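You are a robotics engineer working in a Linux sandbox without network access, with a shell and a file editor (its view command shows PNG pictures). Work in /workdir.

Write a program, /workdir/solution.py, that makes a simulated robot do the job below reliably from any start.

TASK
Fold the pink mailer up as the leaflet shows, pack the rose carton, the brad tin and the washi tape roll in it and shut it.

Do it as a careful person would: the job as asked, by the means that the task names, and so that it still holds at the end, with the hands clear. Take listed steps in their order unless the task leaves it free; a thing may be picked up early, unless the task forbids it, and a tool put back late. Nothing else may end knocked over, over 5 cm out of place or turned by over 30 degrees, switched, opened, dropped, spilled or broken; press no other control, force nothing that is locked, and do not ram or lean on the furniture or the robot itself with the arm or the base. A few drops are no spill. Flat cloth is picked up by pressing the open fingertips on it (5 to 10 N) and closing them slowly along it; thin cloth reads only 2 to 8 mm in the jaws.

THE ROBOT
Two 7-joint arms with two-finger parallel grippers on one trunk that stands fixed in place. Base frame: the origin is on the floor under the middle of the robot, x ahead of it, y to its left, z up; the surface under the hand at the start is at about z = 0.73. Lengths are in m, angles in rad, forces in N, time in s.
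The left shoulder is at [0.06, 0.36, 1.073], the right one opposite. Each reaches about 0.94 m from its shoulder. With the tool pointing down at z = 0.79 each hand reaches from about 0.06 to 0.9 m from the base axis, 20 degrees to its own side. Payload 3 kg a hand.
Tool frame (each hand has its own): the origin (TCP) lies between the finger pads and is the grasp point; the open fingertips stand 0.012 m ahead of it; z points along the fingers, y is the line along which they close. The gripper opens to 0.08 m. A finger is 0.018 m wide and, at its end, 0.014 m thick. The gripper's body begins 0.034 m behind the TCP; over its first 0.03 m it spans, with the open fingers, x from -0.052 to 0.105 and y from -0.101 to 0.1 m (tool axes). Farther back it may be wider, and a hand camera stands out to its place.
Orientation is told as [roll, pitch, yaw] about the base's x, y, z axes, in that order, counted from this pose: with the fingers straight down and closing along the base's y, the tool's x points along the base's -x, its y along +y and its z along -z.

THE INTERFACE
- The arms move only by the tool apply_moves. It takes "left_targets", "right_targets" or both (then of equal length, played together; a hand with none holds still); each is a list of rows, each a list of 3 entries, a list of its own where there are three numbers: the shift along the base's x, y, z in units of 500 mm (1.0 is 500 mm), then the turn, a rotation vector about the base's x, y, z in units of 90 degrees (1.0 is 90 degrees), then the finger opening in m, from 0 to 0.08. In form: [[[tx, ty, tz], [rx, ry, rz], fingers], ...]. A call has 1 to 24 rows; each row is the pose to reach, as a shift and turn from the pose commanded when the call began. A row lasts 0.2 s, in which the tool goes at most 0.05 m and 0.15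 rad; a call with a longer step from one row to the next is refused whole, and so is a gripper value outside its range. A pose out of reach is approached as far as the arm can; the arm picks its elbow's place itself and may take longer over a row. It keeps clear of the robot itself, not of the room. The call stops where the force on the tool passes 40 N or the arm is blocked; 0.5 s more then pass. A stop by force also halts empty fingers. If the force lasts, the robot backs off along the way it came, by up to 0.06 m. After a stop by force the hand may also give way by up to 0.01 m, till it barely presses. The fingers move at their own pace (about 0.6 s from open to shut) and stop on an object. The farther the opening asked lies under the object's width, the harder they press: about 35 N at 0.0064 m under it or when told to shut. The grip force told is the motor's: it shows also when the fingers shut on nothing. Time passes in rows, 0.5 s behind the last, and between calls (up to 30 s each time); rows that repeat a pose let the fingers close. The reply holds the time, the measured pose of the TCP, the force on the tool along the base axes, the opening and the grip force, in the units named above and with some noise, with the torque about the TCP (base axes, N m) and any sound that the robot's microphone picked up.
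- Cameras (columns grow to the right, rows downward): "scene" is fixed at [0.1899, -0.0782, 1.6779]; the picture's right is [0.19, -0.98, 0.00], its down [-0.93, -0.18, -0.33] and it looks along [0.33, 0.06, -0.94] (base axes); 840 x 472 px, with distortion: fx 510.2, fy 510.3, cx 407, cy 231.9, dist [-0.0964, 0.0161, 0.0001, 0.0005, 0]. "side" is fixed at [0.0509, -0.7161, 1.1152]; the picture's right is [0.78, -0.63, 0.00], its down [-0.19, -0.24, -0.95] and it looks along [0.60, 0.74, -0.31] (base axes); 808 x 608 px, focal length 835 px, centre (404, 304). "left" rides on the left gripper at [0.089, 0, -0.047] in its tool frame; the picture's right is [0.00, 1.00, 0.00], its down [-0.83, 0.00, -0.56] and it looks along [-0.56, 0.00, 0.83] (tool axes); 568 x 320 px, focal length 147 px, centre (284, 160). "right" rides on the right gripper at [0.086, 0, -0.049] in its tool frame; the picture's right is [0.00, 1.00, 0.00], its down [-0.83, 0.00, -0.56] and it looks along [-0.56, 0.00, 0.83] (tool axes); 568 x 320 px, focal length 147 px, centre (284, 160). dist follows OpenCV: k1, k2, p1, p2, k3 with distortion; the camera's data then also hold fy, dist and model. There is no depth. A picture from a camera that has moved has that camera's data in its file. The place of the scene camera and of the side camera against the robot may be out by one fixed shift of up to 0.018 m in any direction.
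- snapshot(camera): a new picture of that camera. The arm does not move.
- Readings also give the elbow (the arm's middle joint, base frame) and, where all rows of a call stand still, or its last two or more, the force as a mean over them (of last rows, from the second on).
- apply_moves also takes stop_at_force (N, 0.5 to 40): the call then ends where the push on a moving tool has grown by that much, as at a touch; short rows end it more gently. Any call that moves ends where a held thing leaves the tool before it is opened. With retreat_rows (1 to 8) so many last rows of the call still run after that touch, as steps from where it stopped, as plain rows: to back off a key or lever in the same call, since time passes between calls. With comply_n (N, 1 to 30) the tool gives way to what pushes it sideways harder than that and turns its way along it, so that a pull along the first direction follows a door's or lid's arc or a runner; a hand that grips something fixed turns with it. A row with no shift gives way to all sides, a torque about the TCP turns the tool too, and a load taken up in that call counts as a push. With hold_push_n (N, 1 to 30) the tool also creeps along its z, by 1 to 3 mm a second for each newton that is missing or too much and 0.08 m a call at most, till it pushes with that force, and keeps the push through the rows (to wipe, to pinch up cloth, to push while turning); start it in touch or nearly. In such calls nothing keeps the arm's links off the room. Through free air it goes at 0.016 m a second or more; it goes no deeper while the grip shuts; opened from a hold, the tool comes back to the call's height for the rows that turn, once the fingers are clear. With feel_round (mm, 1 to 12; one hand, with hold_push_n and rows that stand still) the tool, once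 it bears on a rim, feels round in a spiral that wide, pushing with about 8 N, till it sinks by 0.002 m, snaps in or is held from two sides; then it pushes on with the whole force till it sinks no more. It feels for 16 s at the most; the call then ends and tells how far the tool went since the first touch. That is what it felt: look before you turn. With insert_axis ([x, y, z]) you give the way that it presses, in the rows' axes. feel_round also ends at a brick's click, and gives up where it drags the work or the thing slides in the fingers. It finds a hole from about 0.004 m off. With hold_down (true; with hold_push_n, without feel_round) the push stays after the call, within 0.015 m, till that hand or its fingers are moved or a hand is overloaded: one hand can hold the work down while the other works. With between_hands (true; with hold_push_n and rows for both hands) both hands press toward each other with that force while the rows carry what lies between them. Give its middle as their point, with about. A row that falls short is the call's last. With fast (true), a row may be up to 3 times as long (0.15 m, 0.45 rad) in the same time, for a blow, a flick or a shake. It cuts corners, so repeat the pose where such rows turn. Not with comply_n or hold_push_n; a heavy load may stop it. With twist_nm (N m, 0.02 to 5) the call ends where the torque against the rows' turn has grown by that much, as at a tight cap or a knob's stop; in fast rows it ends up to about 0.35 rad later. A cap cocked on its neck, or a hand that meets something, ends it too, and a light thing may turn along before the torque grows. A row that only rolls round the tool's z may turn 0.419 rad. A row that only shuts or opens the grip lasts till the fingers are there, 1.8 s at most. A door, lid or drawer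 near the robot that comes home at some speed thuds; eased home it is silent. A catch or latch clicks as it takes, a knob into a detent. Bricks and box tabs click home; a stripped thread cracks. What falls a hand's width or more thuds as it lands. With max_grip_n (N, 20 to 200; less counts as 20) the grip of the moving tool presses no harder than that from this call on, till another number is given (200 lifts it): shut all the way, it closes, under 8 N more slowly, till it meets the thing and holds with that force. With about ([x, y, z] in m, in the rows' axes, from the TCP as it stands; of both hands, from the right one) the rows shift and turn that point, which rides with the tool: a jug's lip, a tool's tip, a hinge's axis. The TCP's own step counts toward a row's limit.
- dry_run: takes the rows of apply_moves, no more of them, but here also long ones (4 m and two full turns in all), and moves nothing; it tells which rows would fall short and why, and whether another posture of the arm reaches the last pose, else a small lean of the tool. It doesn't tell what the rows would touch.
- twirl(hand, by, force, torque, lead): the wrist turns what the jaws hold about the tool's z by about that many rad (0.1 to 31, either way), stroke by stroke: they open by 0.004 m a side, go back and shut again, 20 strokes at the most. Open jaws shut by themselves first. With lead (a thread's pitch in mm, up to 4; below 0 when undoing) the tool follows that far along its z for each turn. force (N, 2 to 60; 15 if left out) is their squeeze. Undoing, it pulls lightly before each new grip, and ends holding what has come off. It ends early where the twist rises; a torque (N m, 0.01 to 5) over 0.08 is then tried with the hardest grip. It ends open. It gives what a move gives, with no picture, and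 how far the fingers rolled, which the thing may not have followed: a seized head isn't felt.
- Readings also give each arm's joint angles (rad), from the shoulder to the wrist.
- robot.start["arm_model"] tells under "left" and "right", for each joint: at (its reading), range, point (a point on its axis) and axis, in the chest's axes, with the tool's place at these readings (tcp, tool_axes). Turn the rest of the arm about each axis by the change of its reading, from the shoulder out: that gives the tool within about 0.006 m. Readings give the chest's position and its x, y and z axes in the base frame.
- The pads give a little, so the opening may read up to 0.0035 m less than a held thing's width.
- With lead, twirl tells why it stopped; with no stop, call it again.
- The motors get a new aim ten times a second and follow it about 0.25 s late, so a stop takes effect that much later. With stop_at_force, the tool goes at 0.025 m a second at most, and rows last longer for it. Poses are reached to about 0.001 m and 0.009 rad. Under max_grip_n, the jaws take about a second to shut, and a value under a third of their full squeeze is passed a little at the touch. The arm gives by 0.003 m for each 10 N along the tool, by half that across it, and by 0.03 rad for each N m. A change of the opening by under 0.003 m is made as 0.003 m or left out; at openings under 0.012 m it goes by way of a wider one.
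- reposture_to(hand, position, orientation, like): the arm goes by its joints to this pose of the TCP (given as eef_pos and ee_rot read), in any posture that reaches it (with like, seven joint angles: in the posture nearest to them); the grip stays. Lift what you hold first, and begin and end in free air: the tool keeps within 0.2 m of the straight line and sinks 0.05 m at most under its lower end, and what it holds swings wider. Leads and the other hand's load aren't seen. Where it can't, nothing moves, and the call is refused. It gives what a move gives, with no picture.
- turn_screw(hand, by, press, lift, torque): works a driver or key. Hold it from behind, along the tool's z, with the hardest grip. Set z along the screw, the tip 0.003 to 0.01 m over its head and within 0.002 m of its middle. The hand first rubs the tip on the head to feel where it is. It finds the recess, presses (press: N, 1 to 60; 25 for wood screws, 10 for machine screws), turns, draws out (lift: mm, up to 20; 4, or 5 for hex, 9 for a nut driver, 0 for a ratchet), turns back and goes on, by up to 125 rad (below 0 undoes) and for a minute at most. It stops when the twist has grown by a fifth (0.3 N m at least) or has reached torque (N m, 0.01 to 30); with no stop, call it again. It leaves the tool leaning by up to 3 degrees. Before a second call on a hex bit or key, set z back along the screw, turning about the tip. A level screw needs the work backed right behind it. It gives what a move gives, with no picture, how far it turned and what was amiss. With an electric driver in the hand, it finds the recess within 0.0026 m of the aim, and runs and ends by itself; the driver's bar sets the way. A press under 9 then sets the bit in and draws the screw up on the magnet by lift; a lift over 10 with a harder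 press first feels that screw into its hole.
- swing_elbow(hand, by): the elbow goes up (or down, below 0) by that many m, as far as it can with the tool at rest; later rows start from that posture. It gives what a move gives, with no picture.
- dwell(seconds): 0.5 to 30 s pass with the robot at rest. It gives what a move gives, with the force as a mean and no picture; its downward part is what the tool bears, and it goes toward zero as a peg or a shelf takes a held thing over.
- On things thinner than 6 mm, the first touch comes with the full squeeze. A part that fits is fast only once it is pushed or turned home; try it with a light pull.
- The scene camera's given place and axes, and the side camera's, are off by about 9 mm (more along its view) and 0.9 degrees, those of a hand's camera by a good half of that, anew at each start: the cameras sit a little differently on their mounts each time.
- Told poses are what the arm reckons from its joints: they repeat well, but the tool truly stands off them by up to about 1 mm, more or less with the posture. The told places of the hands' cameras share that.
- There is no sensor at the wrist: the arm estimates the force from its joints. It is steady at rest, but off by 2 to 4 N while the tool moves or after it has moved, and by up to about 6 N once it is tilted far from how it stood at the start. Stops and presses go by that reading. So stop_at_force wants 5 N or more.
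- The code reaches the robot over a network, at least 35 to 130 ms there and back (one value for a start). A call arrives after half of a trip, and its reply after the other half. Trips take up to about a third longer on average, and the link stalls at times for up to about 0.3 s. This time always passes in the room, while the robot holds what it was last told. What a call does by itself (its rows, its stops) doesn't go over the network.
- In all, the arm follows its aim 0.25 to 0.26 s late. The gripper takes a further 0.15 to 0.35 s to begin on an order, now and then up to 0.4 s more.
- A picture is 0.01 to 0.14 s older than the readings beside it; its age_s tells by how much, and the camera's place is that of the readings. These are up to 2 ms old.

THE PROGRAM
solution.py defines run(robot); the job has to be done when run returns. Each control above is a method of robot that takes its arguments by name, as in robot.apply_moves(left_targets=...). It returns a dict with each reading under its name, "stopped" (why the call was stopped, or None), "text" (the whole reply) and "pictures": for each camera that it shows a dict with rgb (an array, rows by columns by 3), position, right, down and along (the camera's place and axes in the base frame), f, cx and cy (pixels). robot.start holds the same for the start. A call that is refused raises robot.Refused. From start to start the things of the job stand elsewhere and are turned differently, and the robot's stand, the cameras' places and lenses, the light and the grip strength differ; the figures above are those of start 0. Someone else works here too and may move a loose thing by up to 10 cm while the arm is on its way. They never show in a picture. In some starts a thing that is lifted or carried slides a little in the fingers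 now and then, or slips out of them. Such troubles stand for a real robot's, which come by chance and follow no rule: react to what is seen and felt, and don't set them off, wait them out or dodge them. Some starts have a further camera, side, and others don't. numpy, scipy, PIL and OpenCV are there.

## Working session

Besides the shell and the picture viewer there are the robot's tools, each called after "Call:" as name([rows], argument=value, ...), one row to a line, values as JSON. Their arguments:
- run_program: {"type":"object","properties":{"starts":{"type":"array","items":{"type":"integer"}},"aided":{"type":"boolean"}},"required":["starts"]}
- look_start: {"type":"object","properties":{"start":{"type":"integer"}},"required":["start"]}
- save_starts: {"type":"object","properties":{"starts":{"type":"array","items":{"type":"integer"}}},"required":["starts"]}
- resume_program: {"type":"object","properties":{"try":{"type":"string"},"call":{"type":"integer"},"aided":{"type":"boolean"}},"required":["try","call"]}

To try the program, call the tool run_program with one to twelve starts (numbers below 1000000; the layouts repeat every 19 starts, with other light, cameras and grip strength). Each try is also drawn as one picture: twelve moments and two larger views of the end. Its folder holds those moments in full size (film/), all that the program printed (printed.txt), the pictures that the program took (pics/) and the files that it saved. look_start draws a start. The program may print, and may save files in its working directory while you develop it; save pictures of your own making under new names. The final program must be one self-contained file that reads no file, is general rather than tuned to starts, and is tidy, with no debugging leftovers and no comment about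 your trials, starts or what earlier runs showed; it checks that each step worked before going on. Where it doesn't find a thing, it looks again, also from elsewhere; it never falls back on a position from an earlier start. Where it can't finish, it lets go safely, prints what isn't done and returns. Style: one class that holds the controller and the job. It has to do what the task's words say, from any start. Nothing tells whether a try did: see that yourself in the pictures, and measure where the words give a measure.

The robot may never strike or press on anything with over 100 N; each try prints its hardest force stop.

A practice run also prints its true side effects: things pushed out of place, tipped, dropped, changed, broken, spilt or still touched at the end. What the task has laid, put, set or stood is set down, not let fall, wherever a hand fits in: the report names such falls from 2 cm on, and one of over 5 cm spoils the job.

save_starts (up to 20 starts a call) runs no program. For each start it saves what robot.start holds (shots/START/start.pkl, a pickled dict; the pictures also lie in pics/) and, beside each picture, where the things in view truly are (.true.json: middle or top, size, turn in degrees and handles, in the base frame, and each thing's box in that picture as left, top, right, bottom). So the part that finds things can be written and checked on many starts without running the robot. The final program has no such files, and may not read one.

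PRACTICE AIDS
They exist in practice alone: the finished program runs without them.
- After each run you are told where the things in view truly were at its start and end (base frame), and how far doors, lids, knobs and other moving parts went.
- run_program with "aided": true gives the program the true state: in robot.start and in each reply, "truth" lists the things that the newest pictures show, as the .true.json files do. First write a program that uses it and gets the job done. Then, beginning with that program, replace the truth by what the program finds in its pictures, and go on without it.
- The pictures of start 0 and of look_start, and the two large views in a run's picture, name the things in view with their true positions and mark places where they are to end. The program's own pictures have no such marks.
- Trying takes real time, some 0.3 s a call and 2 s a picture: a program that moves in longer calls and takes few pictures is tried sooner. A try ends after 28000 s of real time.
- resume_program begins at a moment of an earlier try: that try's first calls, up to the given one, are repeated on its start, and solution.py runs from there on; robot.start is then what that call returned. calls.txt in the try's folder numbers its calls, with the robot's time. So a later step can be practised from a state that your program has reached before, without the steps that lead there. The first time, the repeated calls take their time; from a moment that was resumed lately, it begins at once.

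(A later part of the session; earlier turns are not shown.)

```bash
cd /workdir && cat src/5_fold.py
```

```text
    # ------------------------------------------------------------------ moves that several steps share

    def stand_back(self, *hands):
        """Take free hands up and out to where their cameras see the whole mailer."""
        low = {hand: self.aim[hand] for hand in hands if self.aim[hand][0][2] < 160}
        if low:
            self.move({hand: [shifted(pose, x=max(380 - pose[0][0], 0), z=165 - pose[0][2])]
                       for hand, pose in low.items()}, leeway=100)
        for hand in hands:
            self.swing_to(hand, self.vantage(hand, (max(self.box[0], 400), self.box[1])), 40)

    def pin_down(self, hand, pose, newtons, side=1):
        """Set the fingertips down at a pose and press."""
        unloaded = self.force(hand)[2]
        self.go(hand, settling(pose, newtons / 10), side, step=30)
        if not self.press_down(hand, unloaded + newtons, 10):
            raise RuntimeError('the fingertips found nothing to press on')

    def feel_table(self, poses):
        """Touch down at world poses beside the blank. Tells for each hand how much higher than reckoned it lands."""
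        self.move({hand: settling(pose, 1.2) for hand, pose in poses.items()}, step=30)
        heights = {hand: self.measured(hand)[0][2] - pose[0][2] for hand, pose in poses.items()}
        if max(heights.values()) > 2.4:
            raise RuntimeError('a fingertip came down on something')
        return {hand: max(height, .2) for hand, height in heights.items()}

    def meet_edge(self, hand, pose, way):
        """Creep along the table against the card's edge, expected at a pose, and correct the box's place by it."""
        way = rz(self.box[2]) @ way
        goal = self.world(pose)
        self.move({hand: [shifted(goal, *(-distance * way)) for distance in (7, 5, 4)]}, step=2)
        if not self.creep(hand, .5 * way, 8 - self.force(hand) @ way, 18):
            raise RuntimeError('the finger did not meet the edge of the card')
        self.box[:2] += (self.aim[hand][0] - goal[0])[:2]

    def let_up(self, hand):
        self.pressing = None
        self.relax(hand)
        self.lift(hand, 12, step=4)

    def pinch(self, hand, pose, side=1):
        """Close the jaws on card in steps, and make sure that it is between them."""
        self.go(hand, jaws(pose, *np.arange(pose[2] - 13, 5, -13), 0, 0, 0), side)
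        if not 1.5 < self.measured(hand)[2] < 6:
            raise RuntimeError('the jaws did not close on the card')

    @staticmethod
    def front_grip(angle, opening=0):
        """The grip near the front wall's end that leaves the box's right side free."""
        return on_panel('front', {'front': angle}, (-55, -94.5, CARD / 2)), rx(90 - angle) @ ry(-28) @ DOWN, opening

    def move_holder(self, poses, **options):
        self.move({SIDES[-self.holder]: [self.world(pose, self.holder, self.grip_box) for pose in poses]}, **options)

    def lean_front(self, angle):
        self.move_holder([self.front_grip(a) for a in sweep(self.grip_angle, angle, 4)])
        self.folds['front'] = self.grip_angle = angle

    def hold_front(self, side):
        """Take the front wall with the hand that does not work on this side."""
        hand = SIDES[-side]
        if self.holder == side and self.measured(hand)[2] > 1.5:
            return
        if self.holder:
            self.stand_back(self.release_front())
        above = drawn_back(self.front_grip(self.folds['front'], 40), 70)
        self.swing_to(hand, self.world(shifted(above, z=20), side), 55)
        self.look('front')
        grip = self.front_grip(self.folds['front'], 40)
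        self.go(hand, [drawn_back(grip, 70), grip], side, step=25)
        self.pinch(hand, grip, side)
        self.holder, self.grip_box, self.grip_angle = side, self.box.copy(), self.folds['front']

    def release_front(self):
        """Let go of the front wall where it will rest, and tell which hand is free now."""
        if not any(self.latched(side) for side in SIDES):
            self.lean_front(80)
        grip = self.front_grip(self.grip_angle, 30)
        self.move_holder([grip] * 3 + [shifted(grip, y=-15, z=55), (vec(-130, -60, 190), DOWN, 30)], step=30)
        hand, self.holder = SIDES[-self.holder], None
        return hand

    def carry(self, spot, yaw=-90):
        """Slide the mailer by its front wall to a spot, the free hand keeping it in view."""
        start, held, worker = self.box.copy(), self.grip_box.copy(), SIDES[self.holder]
        way = vec(*(spot - start[:2]), wrap(yaw - start[2]))
        if np.abs(way).max() > 4:
            paths = {hand: [] for hand in HANDS}
            for share in sweep(0, 1, 1 / max(np.hypot(*way[:2]) / 25, abs(way[2]) / 5)):
                self.box = start + share * way
                self.grip_box = self.box + rz(share * way[2]) @ (held - start)
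                paths[SIDES[-self.holder]].append(self.world(self.front_grip(self.grip_angle), self.holder, self.grip_box))
                paths[worker].append(self.vantage(worker, self.box))
            self.move(paths)
        self.move_holder([shifted(self.front_grip(self.grip_angle), z=-3)], step=2)
        self.look()
        if self.measured(SIDES[-self.holder])[2] < 1.5:
            raise RuntimeError('the front wall slipped out of the jaws')

    def present(self, side, angle, room):
        """Hold the mailer, its front wall at this angle, where a hand has so much room beside this side."""
        self.hold_front(side)
        self.lean_front(angle)
        other = 215 if self.folds[f'{SIDES[-side]} outer'] < 30 else 200
        left, right = (other, room) if side > 0 else (room, other)
        self.carry(self.free_spot((495, -60), 75, 110, left, right, nearest=490))

    # ------------------------------------------------------------------ folding

    def blank_spot(self):
        return vec(*self.free_spot((485, -60), 95, 230, 180, 375), self.box[2] + wrap(-150 - self.box[2]) - 30)

    def blank_in_place(self):
        return np.all(np.abs(self.box - self.blank_spot()) < (15, 10, 7))

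    def turn_blank(self):
        """Set a fingertip of each hand in a corner of the blank and slide it round, till its lid lies to the right."""
        def in_corner(side, gap, height, share=0):
            point = 134 + gap, ends[side] * (63 + gap), table[hands[side]] + height
            return self.world(touching(point, rz(180) @ DOWN, (0, 0, 12), 0), side, self.box + share * (goal - self.box))

        def drive(*stops, **options):
            self.move({hand: [in_corner(side, *stop) for stop in stops] for side, hand in hands.items()}, **options)

        way = self.blank_spot() - self.box
        way /= np.ceil(max(abs(way[2]), 1) / 80)
        goal = self.box + way
        halfway = goal[2] - way[2] / 2
        hands = {side: SIDES[side if sin(halfway) < 0 else -side] for side in SIDES}
        ends = {side: -np.sign((way @ rz(halfway))[1] + side * 134 * np.radians(way[2])) for side in SIDES}
        table = dict.fromkeys(HANDS, 0)
        self.stand_back(*HANDS)
        drive((9, 75), leeway=60)
        self.look()
        table = self.feel_table({hand: in_corner(side, 9, 0) for side, hand in hands.items()})
        drive((9, 1.3), (4, 1.3), *[(1.5, 1.3, share) for share in [0] + sweep(0, 1, .05)], step=9, turn_step=4)
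        drive((5, 5, 1), (7, 30, 1), step=20)
        self.box = goal
        self.stand_back(*HANDS)
        self.look(stray=32)

    def raise_front(self):
        """Lift the front wall's edge by friction, get a finger behind it and bend it well past upright."""
        def by_edge(out, up):
            return touching((45, -51.5 - out, up), rx(-1) @ rz(180) @ DOWN, (0, -29, 12), 30)

        def by_face(out, up, tilt=0):
            return touching((35, -51.5 - out, up), rx(tilt) @ rz(90) @ DOWN, (-9, 0, 12), 30)

        def pushing(angle):
            tilt = interp(angle, (25, 60, 90, 140), (0, 15, 22, 22))
            return by_face(*chain_end([52.5], [angle], tilt, interp(angle, (15, 65, 140), (9, 10, 7))), tilt)

        def hold():
            return touching((-15, 29, CARD), rx(-17) @ rz(-90) @ DOWN, (8, 0, 11.5), 80)

        self.swing_to('left', self.world(by_edge(90, 130)), 35)
        self.swing_to('right', self.world(shifted(hold(), y=30, z=120)))
        self.look('front')
        self.pin_down('right', hold(), 17)
        if self.folds['front'] < 12:
            self.go('left', [by_edge(70, 120)])
            low = self.feel_table({'left': self.world(by_edge(59, 0))})['left'] + .3
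            self.meet_edge('left', by_edge(50.5, low), vec(0, 1, 0))
            arc = [by_edge(*chain_end([50.5], [angle], 0)) for angle in sweep(0, 52, 3)]
            self.go('left', arc + [by_edge(48, 47), by_edge(70, 50)])
        self.go('left', [by_face(75, 50), by_face(62, 20)])
        self.go('left', [by_face(58, 5), pushing(15)], step=4)
        self.go('left', [pushing(angle) for angle in sweep(15, 153, 4) + [153] * 3 + sweep(153, 60, 8)] + [by_face(50, 130)])
        self.let_up('right')
        self.folds.update({'front': 77, 'left front ear': -10, 'right front ear': -10})
        self.stand_back(*HANDS)
        self.look('front')

    def raise_back(self):
        """Prop the lid up from its far end, then take it by a wing and bend the back wall well past upright."""
        def by_edge(out, up):
            return touching((20, 51.5 + out, up), DOWN, (0, -14, 12), 0)

        def by_face(out, up, tilt=0):
            return touching((20, 51.5 + out, up), rx(-tilt) @ rz(-90) @ DOWN, (-9, 0, 12), 20)

        def propping(angle):
            lid, tilt = interp(angle, (0, 10, 20, 40, 70), (6, 16, 25, 38, 54)), interp(angle, (0, 12), (0, 28))
            return by_face(*chain_end(LID_CHAIN, (angle, lid, lid / 4), tilt, interp(angle, (0, 20), (14, 16)),
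                                      interp(angle, (0, 10, 25), (2, 1, 0))), tilt)

        def by_wing(back, lid, opening=0):
            axes, shift = panel_frames({'back': back, 'lid': lid})['lid']
            return axes @ vec(-93, 170, CARD / 2) + shift, axes @ rz(35) @ rx(90) @ rz(180), opening

        hold = touching((25, -27, CARD), rx(17) @ rz(90) @ DOWN, (8, 0, 11.5), 80)
        self.swing_to('right', self.world(by_edge(205, 170)))
        self.swing_to('left', self.world(shifted(hold, y=-30, z=130)))
        self.look()
        self.pin_down('left', hold, 17)
        if on_panel('tuck', self.folds, (0, 250, 0))[2] < 9:
            low = self.feel_table({'right': self.world(by_edge(205, 0))})['right'] + .3
            self.meet_edge('right', by_edge(196.6, low), vec(0, -1, 0))
            self.go('right', [by_edge(*chain_end(LID_CHAIN, (a, 1.15 * a, .35 * a), 0, 0, interp(a, (10, 22), (2, 5))))
                              for a in sweep(0, 12, 1) + sweep(12, 22, 2) + sweep(22, 5, 3)])
            self.go('right', [by_edge(215, 35), by_edge(215, 150)], step=20)
            self.folds['lid'] = 8
            self.move({'right': [self.vantage('right', self.world((vec(0, 70, 0), DOWN, 0))[0])]})
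            self.look('lid')
            if on_panel('tuck', self.folds, (0, 250, 0))[2] < 9:
                raise RuntimeError('the end of the lid did not come up')
        if self.folds['back'] < 20 or self.folds['back'] + self.folds['lid'] < 35:
            self.go('right', [by_face(215, 150), by_face(207, 25)])
            self.go('right', [by_face(205, 6), by_face(204, 2.5), by_face(196.5, 2.5)], step=4)
            self.go('right', [propping(angle) for angle in sweep(0, 12, 1) + sweep(12, 65, 2)])
            self.go('right', [by_face(40, 182, 28), by_face(110, 190, 28)], step=30)
            self.folds.update(back=31, lid=18)
        back, lid = self.folds['back'], self.folds['lid']
        self.swing_to('right', self.world(shifted(drawn_back(by_wing(back, lid + 8, 80), 90), z=20)))
        self.go('right', [drawn_back(by_wing(back, lid + 5, 80), 50), by_wing(back, lid + 3, 80)], step=20)
        self.pinch('right', by_wing(back, lid + 3, 80))
        self.go('right', [by_wing(a, interp(a, (back, max(back + 1, 70), 90, 145), (lid + 3, min(lid, 10), -10, -100)))
                          for a in sweep(back, 145, 3) + [145] * 2] + [by_wing(145, lid) for lid in sweep(-100, -70, 6)])
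        self.let_up('left')
        self.go('left', [shifted(hold, y=-10, z=45), shifted(hold, y=-130, z=110)])
        self.go('right', [by_wing(a, -70) for a in sweep(145, 164, 3) + [164] * 3])
        self.go('right', [by_wing(a, interp(a, (83, 164), (-40, -70))) for a in sweep(164, 83, 5)])
        self.go('right', jaws(by_wing(83, -40), 50, 50, 50) + [drawn_back(by_wing(83, -40, 50), 90)])
        self.folds.update({'back': 79, 'lid': -46, 'left back ear': -14, 'right back ear': -14})
        self.lift('right', 50)
        self.stand_back(*HANDS)
        self.look('back', 'lid')

    def fold_ears(self, side):
        """Sweep this side's two ears in, well past square."""
        def bearing(axes, normal, half, reach):
            facing = np.clip(4 * normal @ axes, -1, 1)
            return 9 * facing[0], half + reach * facing[1], 12

        def at_back(angle, gap=0):
            wall = interp(angle, (-20, 20, 90, 160), (self.folds['back'], 87, 86, 84))
            frame, shift = panel_frames({'back': wall, 'right back ear': angle})['right back ear']
            spot = vec(interp(angle, (0, 60), (116, 114)), interp(angle, (45, 110), (77.5, 70)), -gap)
            opening = interp(angle, (15, 45, 90), (60, 36, 24))
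            axes = (ry(interp(angle, (45, 110), (0, 12))) @ rz(interp(angle, (15, 75, 135), (0, -75, -85)))
                    @ ry(interp(angle, (0, 30, 75, 110, 150), (30, 28, 12, 10, 16))) @ rz(180) @ DOWN)
            return touching(frame @ spot + shift, axes, bearing(axes, frame[:, 2], -opening / 2 - 7, 7), opening)

        def at_front(angle, gap=0):
            frame, shift = panel_frames({'front': 88, 'right front ear': angle})['right front ear']
            axes = ry(interp(angle, (90, 160), (15, 22))) @ rz(100) @ DOWN
            return touching(frame @ vec(113, -77.5, -gap) + shift, axes, bearing(axes, frame[:, 2], 0, 14), 0)

        hand = SIDES[side]
        self.present(side, 88, 290)
        behind = at_back(-20, 12)
        self.swing_to(hand, self.world(shifted(behind, x=50, z=100), side), 40)
        self.go(hand, [shifted(behind, x=50, z=21), behind, at_back(-20)], side, step=15)
        self.go(hand, [at_back(angle) for angle in sweep(-20, 170, 6) + [170] * 3 + sweep(170, 75, 10)], side)
        self.go(hand, [shifted(at_back(75, 6), z=70), shifted(at_front(-20, 6), z=70), at_front(-20, 6)], side, step=25)
        self.go(hand, [at_front(angle) for angle in sweep(-20, 171, 6) + [171] * 3 + sweep(171, 75, 10)], side)
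        self.folds.update({f'{hand} front ear': 86, f'{hand} back ear': 86, 'back': 76})
        self.stand_back(hand)
        self.look(f'{hand} front ear', f'{hand} back ear', 'back')

    def raise_side(self, side):
        """Tip the mailer a little, slip a slanting pad under this side and push its outer wall upright."""
        def ramp(x, z):
            return touching((x, -20, z), ry(42) @ rz(90) @ DOWN, (0, -40, 12), 80)

        def pushing(angle):
            out, up = chain_end(SIDE_CHAIN, (angle, interp(angle, (7, 35), (8, 22)), 0), 42, interp(angle, (20, 50), (10, 16)))
            return ramp(83.2 + out, up)

        hand = SIDES[side]
        self.present(side, 88, 285 if side < 0 else 345)
        self.swing_to(hand, self.world(ramp(215, 110), side), 35)
        grip, pivot = self.front_grip(88), vec(-83.2, 0, 0)
        self.move_holder([(pivot + ry(-7) @ (grip[0] - pivot), ry(-7) @ grip[1], 0)], turn_step=1.7)
        self.go(hand, [ramp(212, 40)], side, step=30)
        self.go(hand, [ramp(208, 18), ramp(185, 18)], side, step=8)
        self.move_holder([grip, shifted(grip, z=-4)], step=3, turn_step=1.7)
        self.go(hand, [pushing(angle) for angle in sweep(7, 91, 4) + [80, 65, 50, 40]], side)
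        self.go(hand, [shifted(pushing(40), x=50), shifted(pushing(40), x=105, z=10)], side)
        self.move_holder([grip])
        self.folds[f'{hand} outer'] = 44
        self.stand_back(hand)
        self.look(f'{hand} outer', f'{hand} top')

    def square_walls(self, side):
        """Press the fingertips on the corners of the far ears and draw both walls upright by them."""
        def corner(angle):
            return 51.5 + 51 * cos(angle) - 22 * sin(angle), CARD / 2 + 51 * sin(angle) + 22 * cos(angle)

        def drawing(share, down):
            front, back = (corner(interp(share, (0, .65), (min(self.folds[name], 84), 90))) for name in ('front', 'back'))
            point = -81, (back[0] - front[0]) / 2, (front[1] + back[1]) / 2 - down
            return touching(point, ry(-20) @ DOWN, (0, 0, 12), min(80, front[0] + back[0] - 7) - max(0, share - .65) * 36)

        hand = SIDES[-side]
        self.swing_to(hand, self.world(drawing(0, -80), side))
        self.look('front', 'back', stray=0)
        self.pin_down(hand, drawing(0, 0), 18, side)
        down = self.world(drawing(0, 0), side)[0][2] - self.aim[hand][0][2]
        self.go(hand, [drawing(share, down) for share in sweep(0, 1, .07)], side)
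        self.move({hand: jaws(self.aim[hand], *[self.aim[hand][2] + 3] * 7)}, hold_push_n=16, hold_down=True)
        self.pressing = hand

    def roll_side_in(self, side):
        """Roll this side's inner wall over the ears, between the two fingers, till its tab sits in the floor."""
        def straddling(x, z, tilt, opening, reach=0):
            return touching((x, -15, z), ry(tilt) @ rz(90) @ DOWN, (0, opening / 2 + reach, 12), opening)

        def lifting(angle, gap=0):
            bend, tilt = interp(angle, (25, 45, 80, 90), (10, 14, 50, 82)), interp(angle, (25, 60), (22, 36))
            out, up = chain_end(SIDE_CHAIN, (angle, .75 * bend, .25 * bend), tilt, 10)
            return straddling(83.2 + out + gap, up, tilt, interp(angle, (25, 60), (20, 52)), 14)

        def tucking(heading):
            clearing = np.degrees(np.arccos(np.clip(
                (54 * cos(270 - heading) + 1.5 * sin(270 - heading) - 51.6) / 6.8, -1, 1)))
            top = min(interp(heading, (180, 228), (66, 98)), clearing)
            out, up = chain_end((53, 6.8, 39), (90, top, heading - 90 - top))
            tilt = interp(heading, (180, 215, 248), (36, 18, 0))
            return straddling(83.2 + out, up, tilt, (1.5 - out) / cos(tilt))

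        def seat():
            """Press with the palm. The jaws only guide the wall: if they gripped it, they would bear the push."""
            for _ in range(26):
                push = self.force(hand)[2] - unloaded
                if push > (19 if self.clicked else 28):
                    break
                if not self.clicked and (self.measured(hand)[2] > 11.2 or self.reading[f'{hand}_grasp_force'] > 10):
                    self.lift(hand, max(push, 0) / 3)
                    self.move({hand: jaws(self.aim[hand], 15, 15, 10.4, 10.4, 10.4)})
                else:
                    self.lift(hand, -2 if push < 8 else -1)
            self.lift(hand, 8, step=3)

        hand, first = SIDES[side], not self.latched(-side)
        self.present(side, 88, 285 if side < 0 else 345)
        if sum(self.folds[f'{hand} {part}'] for part in ('outer', 'top', 'inner')) < 100:
            self.swing_to(hand, self.world(shifted(lifting(30, 20), z=60), side), 35)
            self.go(hand, [lifting(30, 20)] + [lifting(angle) for angle in [30] + sweep(30, 90, 4.5)], side)
        else:
            self.swing_to(hand, self.world(shifted(tucking(176), x=60, z=100), side), 35)
            self.go(hand, [shifted(tucking(176), x=x, z=z) for x, z in ((55, 10), (30, 10), (10, 6))], side, step=15)
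        self.go(hand, [tucking(heading) for heading in (176, 178, 180, 180)], side, step=10)
        if first:
            self.folds.update({f'{hand} outer': 91, f'{hand} top': 68, f'{hand} inner': 20,
                               f'{hand} front ear': 95, f'{hand} back ear': 95})
            self.release_front()
            self.square_walls(side)
        unloaded, self.clicked = self.force(hand)[2], False
        self.go(hand, [tucking(heading) for heading in sweep(180, 248, 4) + sweep(248, 270, 2) + [270] * 2], side)
        seat()
        self.move({hand: jaws(self.aim[hand], 22, 30, 30 if self.clicked else 55)})
        self.lift(hand, 60, step=20)
        if first:
            self.let_up(SIDES[-side])
            self.stand_back(SIDES[-side])
        else:
            self.move_holder([self.front_grip(self.grip_angle)])
        if not self.clicked:
            raise RuntimeError('the tab did not click home')
        self.locked.add(side)
        self.folds.update({name: 90 for name in self.folds if name.startswith(hand) and 'wing' not in name})
        self.folds.update({'front': 89, 'back': 88})
        self.stand_back(hand)
        self.look('lid')
```

```bash
cd /workdir && cat src/6_shut.py && cat src/7_run.py && cat dev/hook.py && cat dev/b.py
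```

```text
    # ------------------------------------------------------------------ packing

    def in_box(self, place):
        return (rz(-self.box[2]) @ (vec(*place[:2], 0) - vec(*self.box[:2], 0)))[:2]

    def inside(self, place):
        return bool(np.all(np.abs(self.in_box(place)) < (66, 42)))

    def overlook(self, place, height, size):
        """Look for the things from nearly straight above a place."""
        eye = place[0], place[1] + .3 * height, height
        self.swing_to('left', touching(eye, rz(-90) @ DOWN, (89, 0, -47), 80), 35)
        self.spot_things(place, size)

    def find_thing(self, name):
        """Look for a thing on the board, in the mailer and all round it, unless it has been seen lately."""
        offsets = (0, 0), (0, 190), (130, 300), (-90, 300), (0, 430), (-110, 60), (0, -120)
        for place in ([] if self.board is None else [self.board]) + [self.box[:2] + offset for offset in offsets]:
            if name not in self.things:
                self.overlook(place, 300, 400)
        if name not in self.things:
            raise RuntimeError(f'the {name} was not found')

    def grasp_frame(self, name):
        """A frame at a thing, with its X along the line on which the fingers have room to come down and close."""
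        def room(turn):
            fingers = [place[:2] + (rz(self.box[2] + turn) @ vec(way, 0, 0))[:2] for way in (-38, 38)]
            others = [other[:2] for key, other in self.things.items() if key != name]
            return min(5, *[np.linalg.norm(finger - other) - 38 for finger in fingers for other in others],
                       *[(np.abs(self.in_box(finger)) - (97, 67)).max() for finger in fingers])

        place = self.things[name]
        if name == 'rose carton':
            return vec(*place[:2], self.box[2] + wrap(place[2] + 90 - self.box[2], 180))
        return vec(*place[:2], self.box[2] + (0 if self.inside(place) else max((0, 45, -45, 80, -80), key=room)))

    def holding(self, name, place, floor, opening=0):
        """The pose in which the hand holds a thing that stands at this place and height."""
        offset, tilt = STOWING[name]['grip']
        return touching((place[0], place[1] + offset, floor + 11.5), rx(tilt) @ rz(90) @ DOWN, (0, 0, 12), opening)

    def pick_up(self, name):
        """Take a thing lightly by its upper half, and tell the pose in which it was taken."""
        def above(height, room=18):
            pose = self.holding(name, (0, 0), self.things[name][3] + height, THINGS[name][1] + room)
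            return self.world(pose, box=self.grasp_frame(name))

        within = self.inside(self.things[name])
        self.swing_to('left', above(90), 25)
        for _ in range(0 if within else 4):
            hover, expected = above(55), self.things.pop(name)
            self.move({'left': [hover]})
            self.spot_things(expected, 280)
            if name not in self.things:
                raise RuntimeError(f'the {name} is no longer where it was')
            if np.linalg.norm(above(55)[0] - hover[0]) < 15:
                break
        near, grasp = (above(height, 8 if within else 18) for height in (50 if within else 16, 0))
        del self.things[name]
        self.move({'left': [near]}, step=25)
        if self.lower('left', grasp) > 3:
            raise RuntimeError(f'the fingers did not get down beside the {name}')
        self.move({'left': jaws(grasp, 0, 0)}, max_grip_n=20)
        if abs(self.measured('left')[2] - THINGS[name][1]) > 6:
            raise RuntimeError(f'the jaws did not close on the {name}')
        return jaws(grasp, 0)[0]

    def set_down(self, name, grasp):
        """Carry the thing low to the box, lift it over the wall into the free part, and slide it to its place."""
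        over, goal = STOWING[name]['over'], STOWING[name]['goal']
        if self.in_box(grasp[0])[0] < -160:
            self.move({'left': [shifted(grasp, z=28), self.world(self.holding(name, (-150, over[1]), 34))]}, step=25)
        self.lift('left', 100 - self.aim['left'][0][2], step=25)
        self.go('left', [self.holding(name, over, 78)], step=25)
        self.look()
        self.go('left', [self.holding(name, over, floor) for floor in (78, 32)], step=20)
        high = self.lower('left', self.world(self.holding(name, over, 5)))
        if high > 9 or self.measured('left')[2] < 30:
            raise RuntimeError(f'the {name} did not get down into the box')
        self.go('left', [self.holding(name, place, high + floor) for place, floor in ((over, 5.5), (goal, 5), (goal, 3.7))],
                step=4)

    def pack(self, name):
        """Put a thing into the box, and see that it is there."""
        def release(room):
            self.laden = False
            loose = jaws(self.aim['left'], THINGS[name][1] + room)[0]
            self.move({'left': [loose] * 3 + [shifted(loose, z=85)]}, step=20)

        self.find_thing(name)
        if self.packed(name):
            return
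        grasp = self.pick_up(name)
        self.laden = True
        try:
            self.set_down(name, grasp)
        except RuntimeError:
            if self.measured('left')[2] > 30:
                self.lift('left', 100 - self.aim['left'][0][2], step=25)
                self.move({'left': [shifted(grasp, z=100 - grasp[0][2]), shifted(grasp, z=12)]}, step=25)
                self.lower('left', grasp)
                release(8)
            raise
        release(4)
        if name == 'rose carton':
            self.go('left', [self.holding(name, (22, 26), floor) for floor in (50, 3.5)], step=20)
            self.go('left', [self.holding(name, (-4.5, 26), 3.5)], step=5)
            self.go('left', [self.holding(name, (6, 26), floor) for floor in (3.5, 90)], step=30)
        self.move({'left': [self.aim['left']]}, max_grip_n=200)
        self.overlook(self.box, 230, 200)

    def packed(self, name):
        """Whether a thing was seen in the box, at its place or where no grip could bring it nearer."""
        if name not in self.things or not self.inside(self.things[name]):
            return False
        place = self.in_box(self.things[name])
        return abs(place[0]) > 26 or name != 'rose carton' and np.linalg.norm(place - STOWING[name]['goal']) < 9

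    # ------------------------------------------------------------------ shutting

    @staticmethod
    def on_lid(angle, pose):
        """A pose given from the middle of the lid's crease, with y along the lid and z off its inner face."""
        axes, shift = panel_frames({'back': 90.5, 'lid': angle - .5})['lid']
        return axes @ (pose[0] + vec(0, 104.4, CARD / 2)) + shift, axes @ pose[1], pose[2]

    def fold_flaps(self):
        """Crease the tuck so that it stays springy, and squeeze both wings flat so that they stay square."""
        slanted, straight = rz(-66) @ rx(90), rx(90)

        def by_wing(angle, opening=0):
            return vec(72, 0, 0) + ry(-angle) @ vec(31, 62, 0), ry(-angle) @ slanted, opening

        def by_tuck(angle, opening=0):
            return vec(20, 99.6, 0) + rx(angle) @ vec(0, 38, 0), rx(angle) @ straight, opening

        def over_wing(x, z, opening):
            return touching((x, 62, z), slanted, (-8.7, opening / 2, 11.7), opening)

        def at_edge(angle, gap=0):
            return over_wing(73.5 + 42 * cos(angle) + gap, 42 * sin(angle) - interp(angle, (47, 90), (5, 10)), 46)

        def go(side, lid, poses, **options):
            self.go(SIDES[side], [self.on_lid(lid, pose) for pose in poses], side, **options)

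        def together(paths, **options):
            self.move({SIDES[side]: [self.world(self.on_lid(*pair), side) for pair in path]
                       for side, path in paths.items()}, **options)

        def take_wing(side, lid):
            grip = self.on_lid(lid, by_wing(wings[side], 50))
            self.swing_to(SIDES[side], self.world(drawn_back(grip, 70), side))
            self.go(SIDES[side], [grip], side, step=20)
            self.pinch(SIDES[side], grip, side)

        def crease_tuck(side):
            go(-side, -15, [by_wing(wings[-side])])
            self.swing_to(SIDES[side], self.world(self.on_lid(-15, drawn_back(by_tuck(0, 40), 60)), side))
            go(side, -15, [by_tuck(0, 40)], step=20)
            self.pinch(SIDES[side], self.on_lid(-15, by_tuck(0, 40)), side)
            bends = [(interp(a, (0, 84), (-15, -40)), a) for a in sweep(0, 84, 8) + [70, 56, 42]]
            together({-side: [(lid, by_wing(wings[-side])) for lid, _ in bends],
                      side: [(lid, by_tuck(a)) for lid, a in bends]})
            self.folds['tuck'], clear = 38, drawn_back(by_tuck(42, 25), 40)
            go(side, bends[-1][0], jaws(by_tuck(42), 15, 25, 25) + [clear, shifted(clear, x=100)], step=25)

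        def flatten_wing(side):
            name, first = f'{SIDES[side]} wing', 35 if wings[side] < 75 else 88
            if wings[side] < 75:
                go(side, -35, [by_wing(a) for a in sweep(wings[side], 75, 9) + [62, 49, 36]] + jaws(by_wing(36), 15, 25, 25)
                   + [drawn_back(by_wing(36, 25), 36), at_edge(35, 22)], step=20)
                self.folds[name] = 35
            else:
                self.swing_to(SIDES[side], self.world(self.on_lid(-35, at_edge(first, 70)), side))
                go(side, -35, [at_edge(first, 22)], step=20)
            go(side, -35, [at_edge(first, 3)] + [at_edge(a) for a in [first] + sweep(first, 94, 7)], step=8)
            squeeze = (62, 30, 40), (54, 26, 32), (46, 20, 24), (42, 14, 17), (42, 8, 10)
            go(side, -35, [over_wing(*place) for place in squeeze] + jaws(over_wing(42, 6.5, 8), 0, 0, 0), step=5)
            if self.measured(SIDES[side])[2] < 4.3 or self.measured(SIDES[-side])[2] < 1.5:
                raise RuntimeError(f'the {name} is not squeezed against the lid')
            self.folds[name] = 97

        wings = {side: self.folds[f'{hand} wing'] * (self.folds[f'{hand} wing'] > 12) for side, hand in SIDES.items()}
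        keeper = -1 if wings[-1] < 75 else 1
        take_wing(keeper, max(self.folds['lid'], -40))
        if self.folds['tuck'] < 20:
            crease_tuck(-keeper)
        go(keeper, -35, [by_wing(wings[keeper])])
        if wings[-keeper] < 75:
            take_wing(-keeper, -35)
        flatten_wing(-keeper)
        flatten_wing(keeper)
        away = [(-35, over_wing(42, opening - 3, opening)) for opening in (20, 30, 42, 56)]
        away += [(-35, over_wing(100, 53, 56)), (-35, over_wing(160, 53, 56))]
        together(dict.fromkeys(SIDES, away), step=14)
        self.folds['lid'] = -35
        self.stand_back(*HANDS)
        self.look('lid', 'tuck', 'left wing', 'right wing')

    def shut_lid(self):
        """With the box pinned, swing the lid over, pinch the tuck in behind the front wall and press the lid home."""
        def pin(height, x=79):
            return touching((x, -17, height), ry(78) @ DOWN, (-8.7, 0, 11.7), 38)

        def shoving(lid, along=0, gap=0, x=-45):
            axes = rx(90 + interp(lid, (-32, 0, 46), (-8, -38, -86)))
            return self.on_lid(lid, touching((x, along + interp(lid, (-32, 0), (94, 84)), -1.5 - gap), axes, (0, 14, 12), 0))

        def astride(lid, opening, slant, along=68):
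            return self.on_lid(lid, touching((-45, along, -1.5), rx(90 + slant), (0, -opening / 2, 12), opening))

        def wedging(lid, tuck):
            span = vec(31.6 + 29 * cos(tuck) + 1.5 * sin(tuck), 29 * sin(tuck) - 1.5 * cos(tuck) + 1.5)
            return astride(lid, np.hypot(*span), -np.degrees(np.arctan2(*span)))

        lid = self.folds['lid']
        self.swing_to('right', self.world(shoving(lid, 8, 10, 170)))
        self.swing_to('left', self.world(pin(110, 140), -1), 40)
        self.look()
        self.pin_down('left', pin(56), 15, -1)
        self.go('right', [shoving(lid, 8, 10), shoving(lid, 0, 8)], step=30)
        self.go('right', [shoving(angle) for angle in [lid] + sweep(lid, 46, 5.3)])
        self.go('right', [astride(46, 0, -92, 70), astride(46, 30, -94, 69), astride(46, 58, -92), astride(46, 60, -82),
                          wedging(46, 36)])
        self.go('right', [wedging(interp(tuck, (38, 116), (46, 54)), tuck) for tuck in [38] + sweep(38, 116, 5)])
        self.go('right', [wedging(angle, interp(angle, (65, 70), (116, 108))) for angle in sweep(54, 70, 1.8)])
        self.go('right', [astride(71, 44, -44), astride(72, 50, -56), astride(74, 50, -72), astride(75, 50, -84)])
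        self.go('left', [pin(58)], -1, step=4)
        self.go('left', [pin(62, 110)], -1, step=10)
        self.go('right', [astride(76, 48, -96), astride(78, 30, -98), astride(80, 12, -96), astride(84, 12, -93),
                          shifted(astride(90, 12, -90), z=4)])
        self.press_down('right', self.force('right')[2] + 14, 20, step=2)
        self.lid_home = self.measured('right')[0][2] - self.world(astride(90, 12, -90))[0][2] < 2.5
        self.let_up('right')
        self.go('left', [pin(130, 160)], -1)
        self.folds.update({'lid': 90, 'tuck': 89})
        self.stand_back(*HANDS)
        self.look('lid')

    # ------------------------------------------------------------------ the job

    def let_go(self):
        """Take the load off both hands, open them and draw them away from the mailer."""
        last = self.pressing or (self.holder and SIDES[-self.holder])
        self.holder = self.pressing = None
        self.relax(*HANDS)
        for hand in sorted(HANDS, key=lambda hand: hand == last):
            pose = drawn_back(self.aim[hand], 3)[:2] + (min(self.measured(hand)[2] + 36, 80),)
            with suppress(RuntimeError):
                self.move({hand: [pose] * 4 + [drawn_back(pose, 50)]}, step=10, leeway=100, max_grip_n=200)

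    def recover(self):
        self.let_go()
        self.stand_back(*HANDS)
        creased = {name for name, angle in self.folds.items() if abs(angle) > 3} | {'front', 'back', 'lid'}
        self.look(*(name for name in self.folds if name in creased and not self.fixed(name)), stray=32)

    def ensure(self, what, done, step, *arguments):
        """Repeat a step till the cameras show that it is done."""
        upset = False
        for _ in range(ATTEMPTS):
            try:
                if upset:
                    self.recover()
                    upset = False
                if not done():
                    step(*arguments)
                if done():
                    return
            except RuntimeError as trouble:
                print(f'{what}: {trouble}')
                upset = True
        raise RuntimeError(f'could not {what}')

    def bent(self, least, *names):
        return lambda: all(self.folds[name] > least for name in names)

    def fold_box(self):
        self.ensure('turn the blank', self.blank_in_place, self.turn_blank)
        self.ensure('raise the front wall', self.bent(60, 'front'), self.raise_front)
        self.ensure('raise the back wall', self.bent(60, 'back'), self.raise_back)
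        for side in (1, -1):
            ears = f'{SIDES[side]} front ear', f'{SIDES[side]} back ear'
            self.ensure(f'fold the {SIDES[side]} ears in', self.bent(55, *ears), self.fold_ears, side)
        for side in (-1, 1):
            self.ensure(f'raise the {SIDES[side]} wall', self.bent(30, f'{SIDES[side]} outer'), self.raise_side, side)
        for side in (1, -1):
            self.ensure(f'roll the {SIDES[side]} wall in', lambda: self.latched(side), self.roll_side_in, side)

    def fill_box(self):
        self.hold_front(-1)
        self.carry(self.free_spot((480, -60), 70, 185, 200, 260, nearest=465))
        self.stand_back(self.release_front())
        for name, *way in (('rose carton', (-21, 14), (-23, 20), -8, 8), ('brad tin', (22, 16), (23, 26), -3, 8),
                           ('washi tape roll', (4, -23), (5, -14), -5, 0)):
            self.ensure(f'pack the {name}', lambda: self.packed(name), self.pack, name, *way)

    def shut_box(self):
        self.ensure('fold the flaps', self.bent(80, 'left wing', 'right wing'), self.fold_flaps)
        self.ensure('shut the lid', self.bent(85, 'lid'), self.shut_lid)

    def run(self):
        try:
            self.find_blank()
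            self.fold_box()
            self.fill_box()
            self.shut_box()
        except RuntimeError as trouble:
            print(f'Not done: {trouble}')
            self.let_go()
        else:
            print('The mailer is folded, packed and shut.')


def run(robot):
    MailerPacker(robot).run()


# ====================================================================== DEV HOOK (not in the final program)
import pickle, time, base64, traceback, zlib
np.set_printoptions(precision=1, suppress=True, linewidth=220)
TN = {'front': 'front wall', 'back': 'back wall', 'lid': 'lid', 'tuck': 'tuck flap'}
for _h in HANDS:
    TN.update({f'{_h} front ear': f'{_h} front ear', f'{_h} back ear': f'{_h} back ear', f'{_h} wing': f'{_h} lid wing',
               f'{_h} outer': f'{_h} outer wall', f'{_h} top': f'{_h} wall top', f'{_h} inner': f'{_h} inner wall'})
import builtins
_LOG = open('log.txt', 'w', buffering=1)
def print(*a): builtins.print(*a, file=_LOG)
def short(n): return ''.join(w[0].upper() for w in n.split()[:-1]) + n.split()[-1][:3]
def pack_shot(shot):
    d = dict(shot); d['rgb'] = cv2.imencode('.png', shot['rgb'])[1].tobytes(); return d
class Proxy:
    def __init__(s, r): s.r, s.n, s.start, s.Refused, s.T, s.t, s.peak = r, 0, r.start, r.Refused, {}, 0, 0
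    def __getattr__(s, name):
        def call(**k):
            s.n += 1
            rep = getattr(s.r, name)(**k)
            if name == 'snapshot':
                s.shot = rep['pictures'][k['camera']]; t = rep.get('truth') or []
                if isinstance(t, dict): t = [x for v in t.values() for x in (v.get('things', []) if isinstance(v, dict) else v if isinstance(v, list) else [])]
                s.T.update({x['name']: x for x in t})
            else:
                s.t = rep.get('clock', s.t)
                where = ' '.join('%s:%d' % (f.name, f.lineno) for f in traceback.extract_stack()[-6:-1] if f.name not in ('move', 'go', 'ensure', 'run', 'call', 'lift'))
                if rep['stopped']: print('   #%d STOP %s [%s]' % (s.n, rep['stopped'][:150], where))
                if 'heard' in rep['text']: print('   #%d %s' % (s.n, rep['text'][rep['text'].index('heard'):][:50].split('\n')[0]))
                f = [np.linalg.norm(rep[h + '_ft_force']) for h in HANDS]
                if DEV.get('heights') and min(rep[h + '_eef_pos'][2] for h in HANDS) < .747: print('   #%d z' % s.n, [round(rep[h + '_eef_pos'][2] * 1000 - 742, 1) for h in HANDS], [np.round(rep[h + '_ft_force']).tolist() for h in HANDS])
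                if DEV.get('trace') and any(t in where for t in DEV['trace'].split(',')): print('   #%d' % s.n, where.split()[-1], ' '.join('%s z%.1f o%.1f g%.0f %s' % (h[0], rep[h + '_eef_pos'][2] * 1000 - 730, rep[h + '_opening'] * 1000, rep[h + '_grasp_force'], np.round(rep[h + '_ft_force']).astype(int)) for h in HANDS))
                if max(f) > 26 or 'hold_push_n' in k: print('   #%d force %s [%s]' % (s.n, np.round(f), where))
            return rep
        return call
class Dev(MailerPacker):
    def __init__(s, robot):
        p = Proxy(robot)
        if DEV.get('state'):
            eye = (robot.start.get('pictures') or {}).get('scene'); extra = 0
            if eye is None: eye = robot.snapshot(camera='scene')['pictures']['scene']; extra = 1
            st = pickle.loads(zlib.decompress(base64.b64decode(min(DEV['state'], key=lambda k: np.linalg.norm(np.subtract(k[0], eye['position'])))[1]))); p.n = st.pop('call') + extra; s.skip = st.pop('what')
            if st['obstacles'] is not None:
                b, c, _ = st['obstacles']; st['obstacles'] = b, c + np.dstack([*np.meshgrid(5. * np.arange(b.shape[1]), 5. * np.arange(b.shape[0])), np.zeros(b.shape)])
            s.clicked = False; s.locked = set(); s.__dict__.update(st); s.robot = p; s.pattern, s.rim = s.sample_pattern()
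        else: super().__init__(p); s.skip = None
        s.shots = []
    def picture(s, camera):
        v = super().picture(camera); s.shots.append((camera, pack_shot(s.robot.shot), v['hands'])); v['shot'] = s.shots[-1]; return v
    def truth(s, extra=('scene',)):
        if not DEV.get('aided'): return None
        for c in extra: s.robot.snapshot(camera=c)
        T = s.robot.T; b = T.get('pink mailer')
        box = None if b is None else vec(b['centre'][0] * 1000, b['centre'][1] * 1000, s.box[2] + wrap(b['yaw'] - s.box[2]) if s.box is not None else b['yaw'])
        return dict(box=box, tilt=b and b['tilt'], folds={k: T['pink mailer ' + n]['now'] for k, n in TN.items() if 'pink mailer ' + n in T},
                    things={n: vec(T[n]['centre'][0] * 1000, T[n]['centre'][1] * 1000, T[n]['yaw'], T[n]['centre'][2] * 1000 - 730, T[n]['tilt']) for n in THINGS if n in T})
    def dump(s, kind, **d): pickle.dump(dict(d, mounts=s.mounts, call=s.robot.n), open('%s_%04d.pkl' % (kind, s.robot.n), 'wb'))
    def peek(s, tag, *cams):
        s.robot.T = {}; t = s.truth(cams or ('scene', 'left', 'right'))
        if t: print('   peek', tag, '#%d' % s.robot.n, t['box'] - s.box, t['tilt'], ' '.join('%s %.*f' % (short(k), 1 if DEV.get('fine') else 0, v) for k, v in t['folds'].items() if abs(v) > 2 and re.search(DEV.get('only', ''), short(k))), s.force('left').round(), s.force('right').round(),
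                    *(['%s z%.1f o%.1f g%.0f' % (h[0], s.measured(h)[0][2], s.measured(h)[2], s.reading[h + '_grasp_force']) for h in HANDS] if DEV.get('fine') else []))
    def look(s, *loose, **k):
        s.robot.T = {}; s.shots = []; before = s.box.copy(), dict(s.folds); err = None; t0 = time.process_time()
        try: super().look(*loose, **k)
        except RuntimeError as e: err = e
        dt = time.process_time() - t0; t = s.truth(); caller = traceback.extract_stack()[-2].name
        s.dump('look', shots=s.shots, before=before, after=(s.box.copy(), dict(s.folds)), loose=loose, kw=k, truth=t, caller=caller)
        line = '  #%d t=%.0f %s %.1fs q=%.2f %s' % (s.robot.n, s.robot.t, caller, dt, s.quality, 'FAILED' if err else '')
        if t and t['box'] is not None:
            d = s.box - t['box']; bad = {n: s.folds[n] - v for n, v in t['folds'].items() if abs(s.folds[n] - v) > 4}
            print(line, t['box'], 'tilt %d' % t['tilt'] if t['tilt'] else '', 'moved', t['box'] - before[0], 'err', d, '|', ' '.join('%s %.0f' % (short(n), t['folds'][n]) for n in (loose if len(loose) < 9 else t['folds']) if n in t['folds']), '|', ' '.join('%s %.0f%+.0f' % (short(n), t['folds'][n], e) for n, e in bad.items()))
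            if DEV.get('override') and (err or np.abs(d).max() > 3 or any(abs(e) > 7 for e in bad.values())):
                print('     OVERRIDE'); err = None; s.folds.update(t['folds'])
                if np.abs(d).max() > 2: s.box = t['box']
        else: print(line, s.box, 'moved', s.box - before[0], ' '.join('%s %.0f' % (short(n), s.folds[n]) for n in loose))
        if err: raise err
    def go(s, *a, **k):
        super().go(*a, **k); f = traceback.extract_stack()[-2]
        if f.name in DEV.get('peek', '').split(','): s.peek('%s:%d' % (f.name, f.lineno))
    def fit_model(s, *a, **k): s.quality = super().fit_model(*a, **k); return s.quality
    def find_blank(s):
        if s.skip: return
        s.quality = 0; t0 = time.process_time()
        try: super().find_blank()
        finally:
            t = s.truth(); s.dump('find', shots=s.shots, box=s.box, truth=t)
            print('found', s.box, 'q=%.2f' % s.quality, '%.0fs' % (time.process_time() - t0), t and t['box'], {k: v.round(1).tolist() for k, v in s.mounts.items()}, s.board)
    def spot_things(s, view, middle, size, floor, *a, **k):
        f = super().spot_things(view, middle, size, floor, *a, **k); s.robot.T = {}; t = s.truth((view['camera'], 'scene'))
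        s.dump('spot', shots=[view['shot']], middle=middle, size=size, floor=floor, found=f, truth=t, box=s.box)
        near = {n: v for n, v in (t['things'] if t else {}).items() if np.abs(v[:2] - middle[:2]).max() < size / 2 - 20 and abs(v[3] - floor - 10) < 2}
        print('  #%d spot %d' % (s.robot.n, size), {n.split()[-1]: (v - t['things'][n][:3]).round(1).tolist() if t and n in t['things'] else v.round().tolist() for n, v in f.items()}, 'missing', [n for n in near if n not in f])
        if DEV.get('override') and t and (set(near) - set(f) or any(n in t['things'] and np.abs(f[n][:2] - t['things'][n][:2]).max() > 4 for n in f)):
            print('     OVERRIDE'); f = {n: v[:3] for n, v in near.items()}
        return f
    def ensure(s, what, done, step, *a):
        if s.skip and what != s.skip: return
        s.skip = None
        st = {k: v for k, v in s.__dict__.items() if k not in ('robot', 'pattern', 'rim', 'shots', 'skip')}
        st['reading'] = {k: v for k, v in st['reading'].items() if k not in ('pictures', 'truth')}
        pickle.dump(dict(st, call=s.robot.n, what=what), open('state_%04d_%s.pkl' % (s.robot.n, what.replace(' ', '_')), 'wb'))
        if DEV.get('until') == what: raise SystemExit
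        print('== #%d t=%.0f %s' % (s.robot.n, s.robot.t, what)); super().ensure(what, done, step, *a)
    def recover(s):
        s.peek('trouble')
        if DEV.get('norecover'): raise SystemExit
        super().recover()
def run(robot):
    try: Dev(robot).run()
    except SystemExit: print('dev end')
    except Exception: print(traceback.format_exc())
    builtins.print(open('log.txt').read().split('\n')[-2][:150])
"""python3 dev/b.py [final | aided override norecover until=... state=GLOB[,GLOB] extra=FILE]"""
import sys, glob, base64, pickle, zlib, json, os
import numpy as np
src=''.join(open(f).read()+('\n' if i<6 else '') for i,f in enumerate(sorted(glob.glob('/workdir/src/[1-7]*.py'))))
src=src.replace('\n\n\n\nclass','\n\n\nclass').replace('\n\n\n    # ---','\n\n    # ---')
if sys.argv[1:]!=['final']:
    D={}
    for a in sys.argv[1:]:
        k,_,v=a.partition('='); D[k]=v or True
    if 'state' in D:
        S=[]
        for g in D['state'].split(','):
            for f in sorted(glob.glob('/workdir/runs/'+g)):
                st=pickle.load(open(f,'rb')); d=os.path.dirname(f); n=d.split('start')[-1]
                if st.get('obstacles') is not None and len(st['obstacles'])==2: st['obstacles']=(st['obstacles'][0],st['obstacles'][1][0,0],0)
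                key=json.load(open(sorted(glob.glob('/workdir/runs/*_start%s/pics/*_scene.json'%n))[0]))['position']
                print('resume at',f[14:]); S.append((key,base64.b64encode(zlib.compress(pickle.dumps(st))).decode()))
        D['state']=S
    src+='\n\nDEV = %r\n'%D+open('/workdir/dev/hook.py').read()
    if 'extra' in D: src+='\n'+open('/workdir/'+D['extra']).read()
open('/workdir/solution.py','w').write(src)
compile(src,'solution.py','exec')
```

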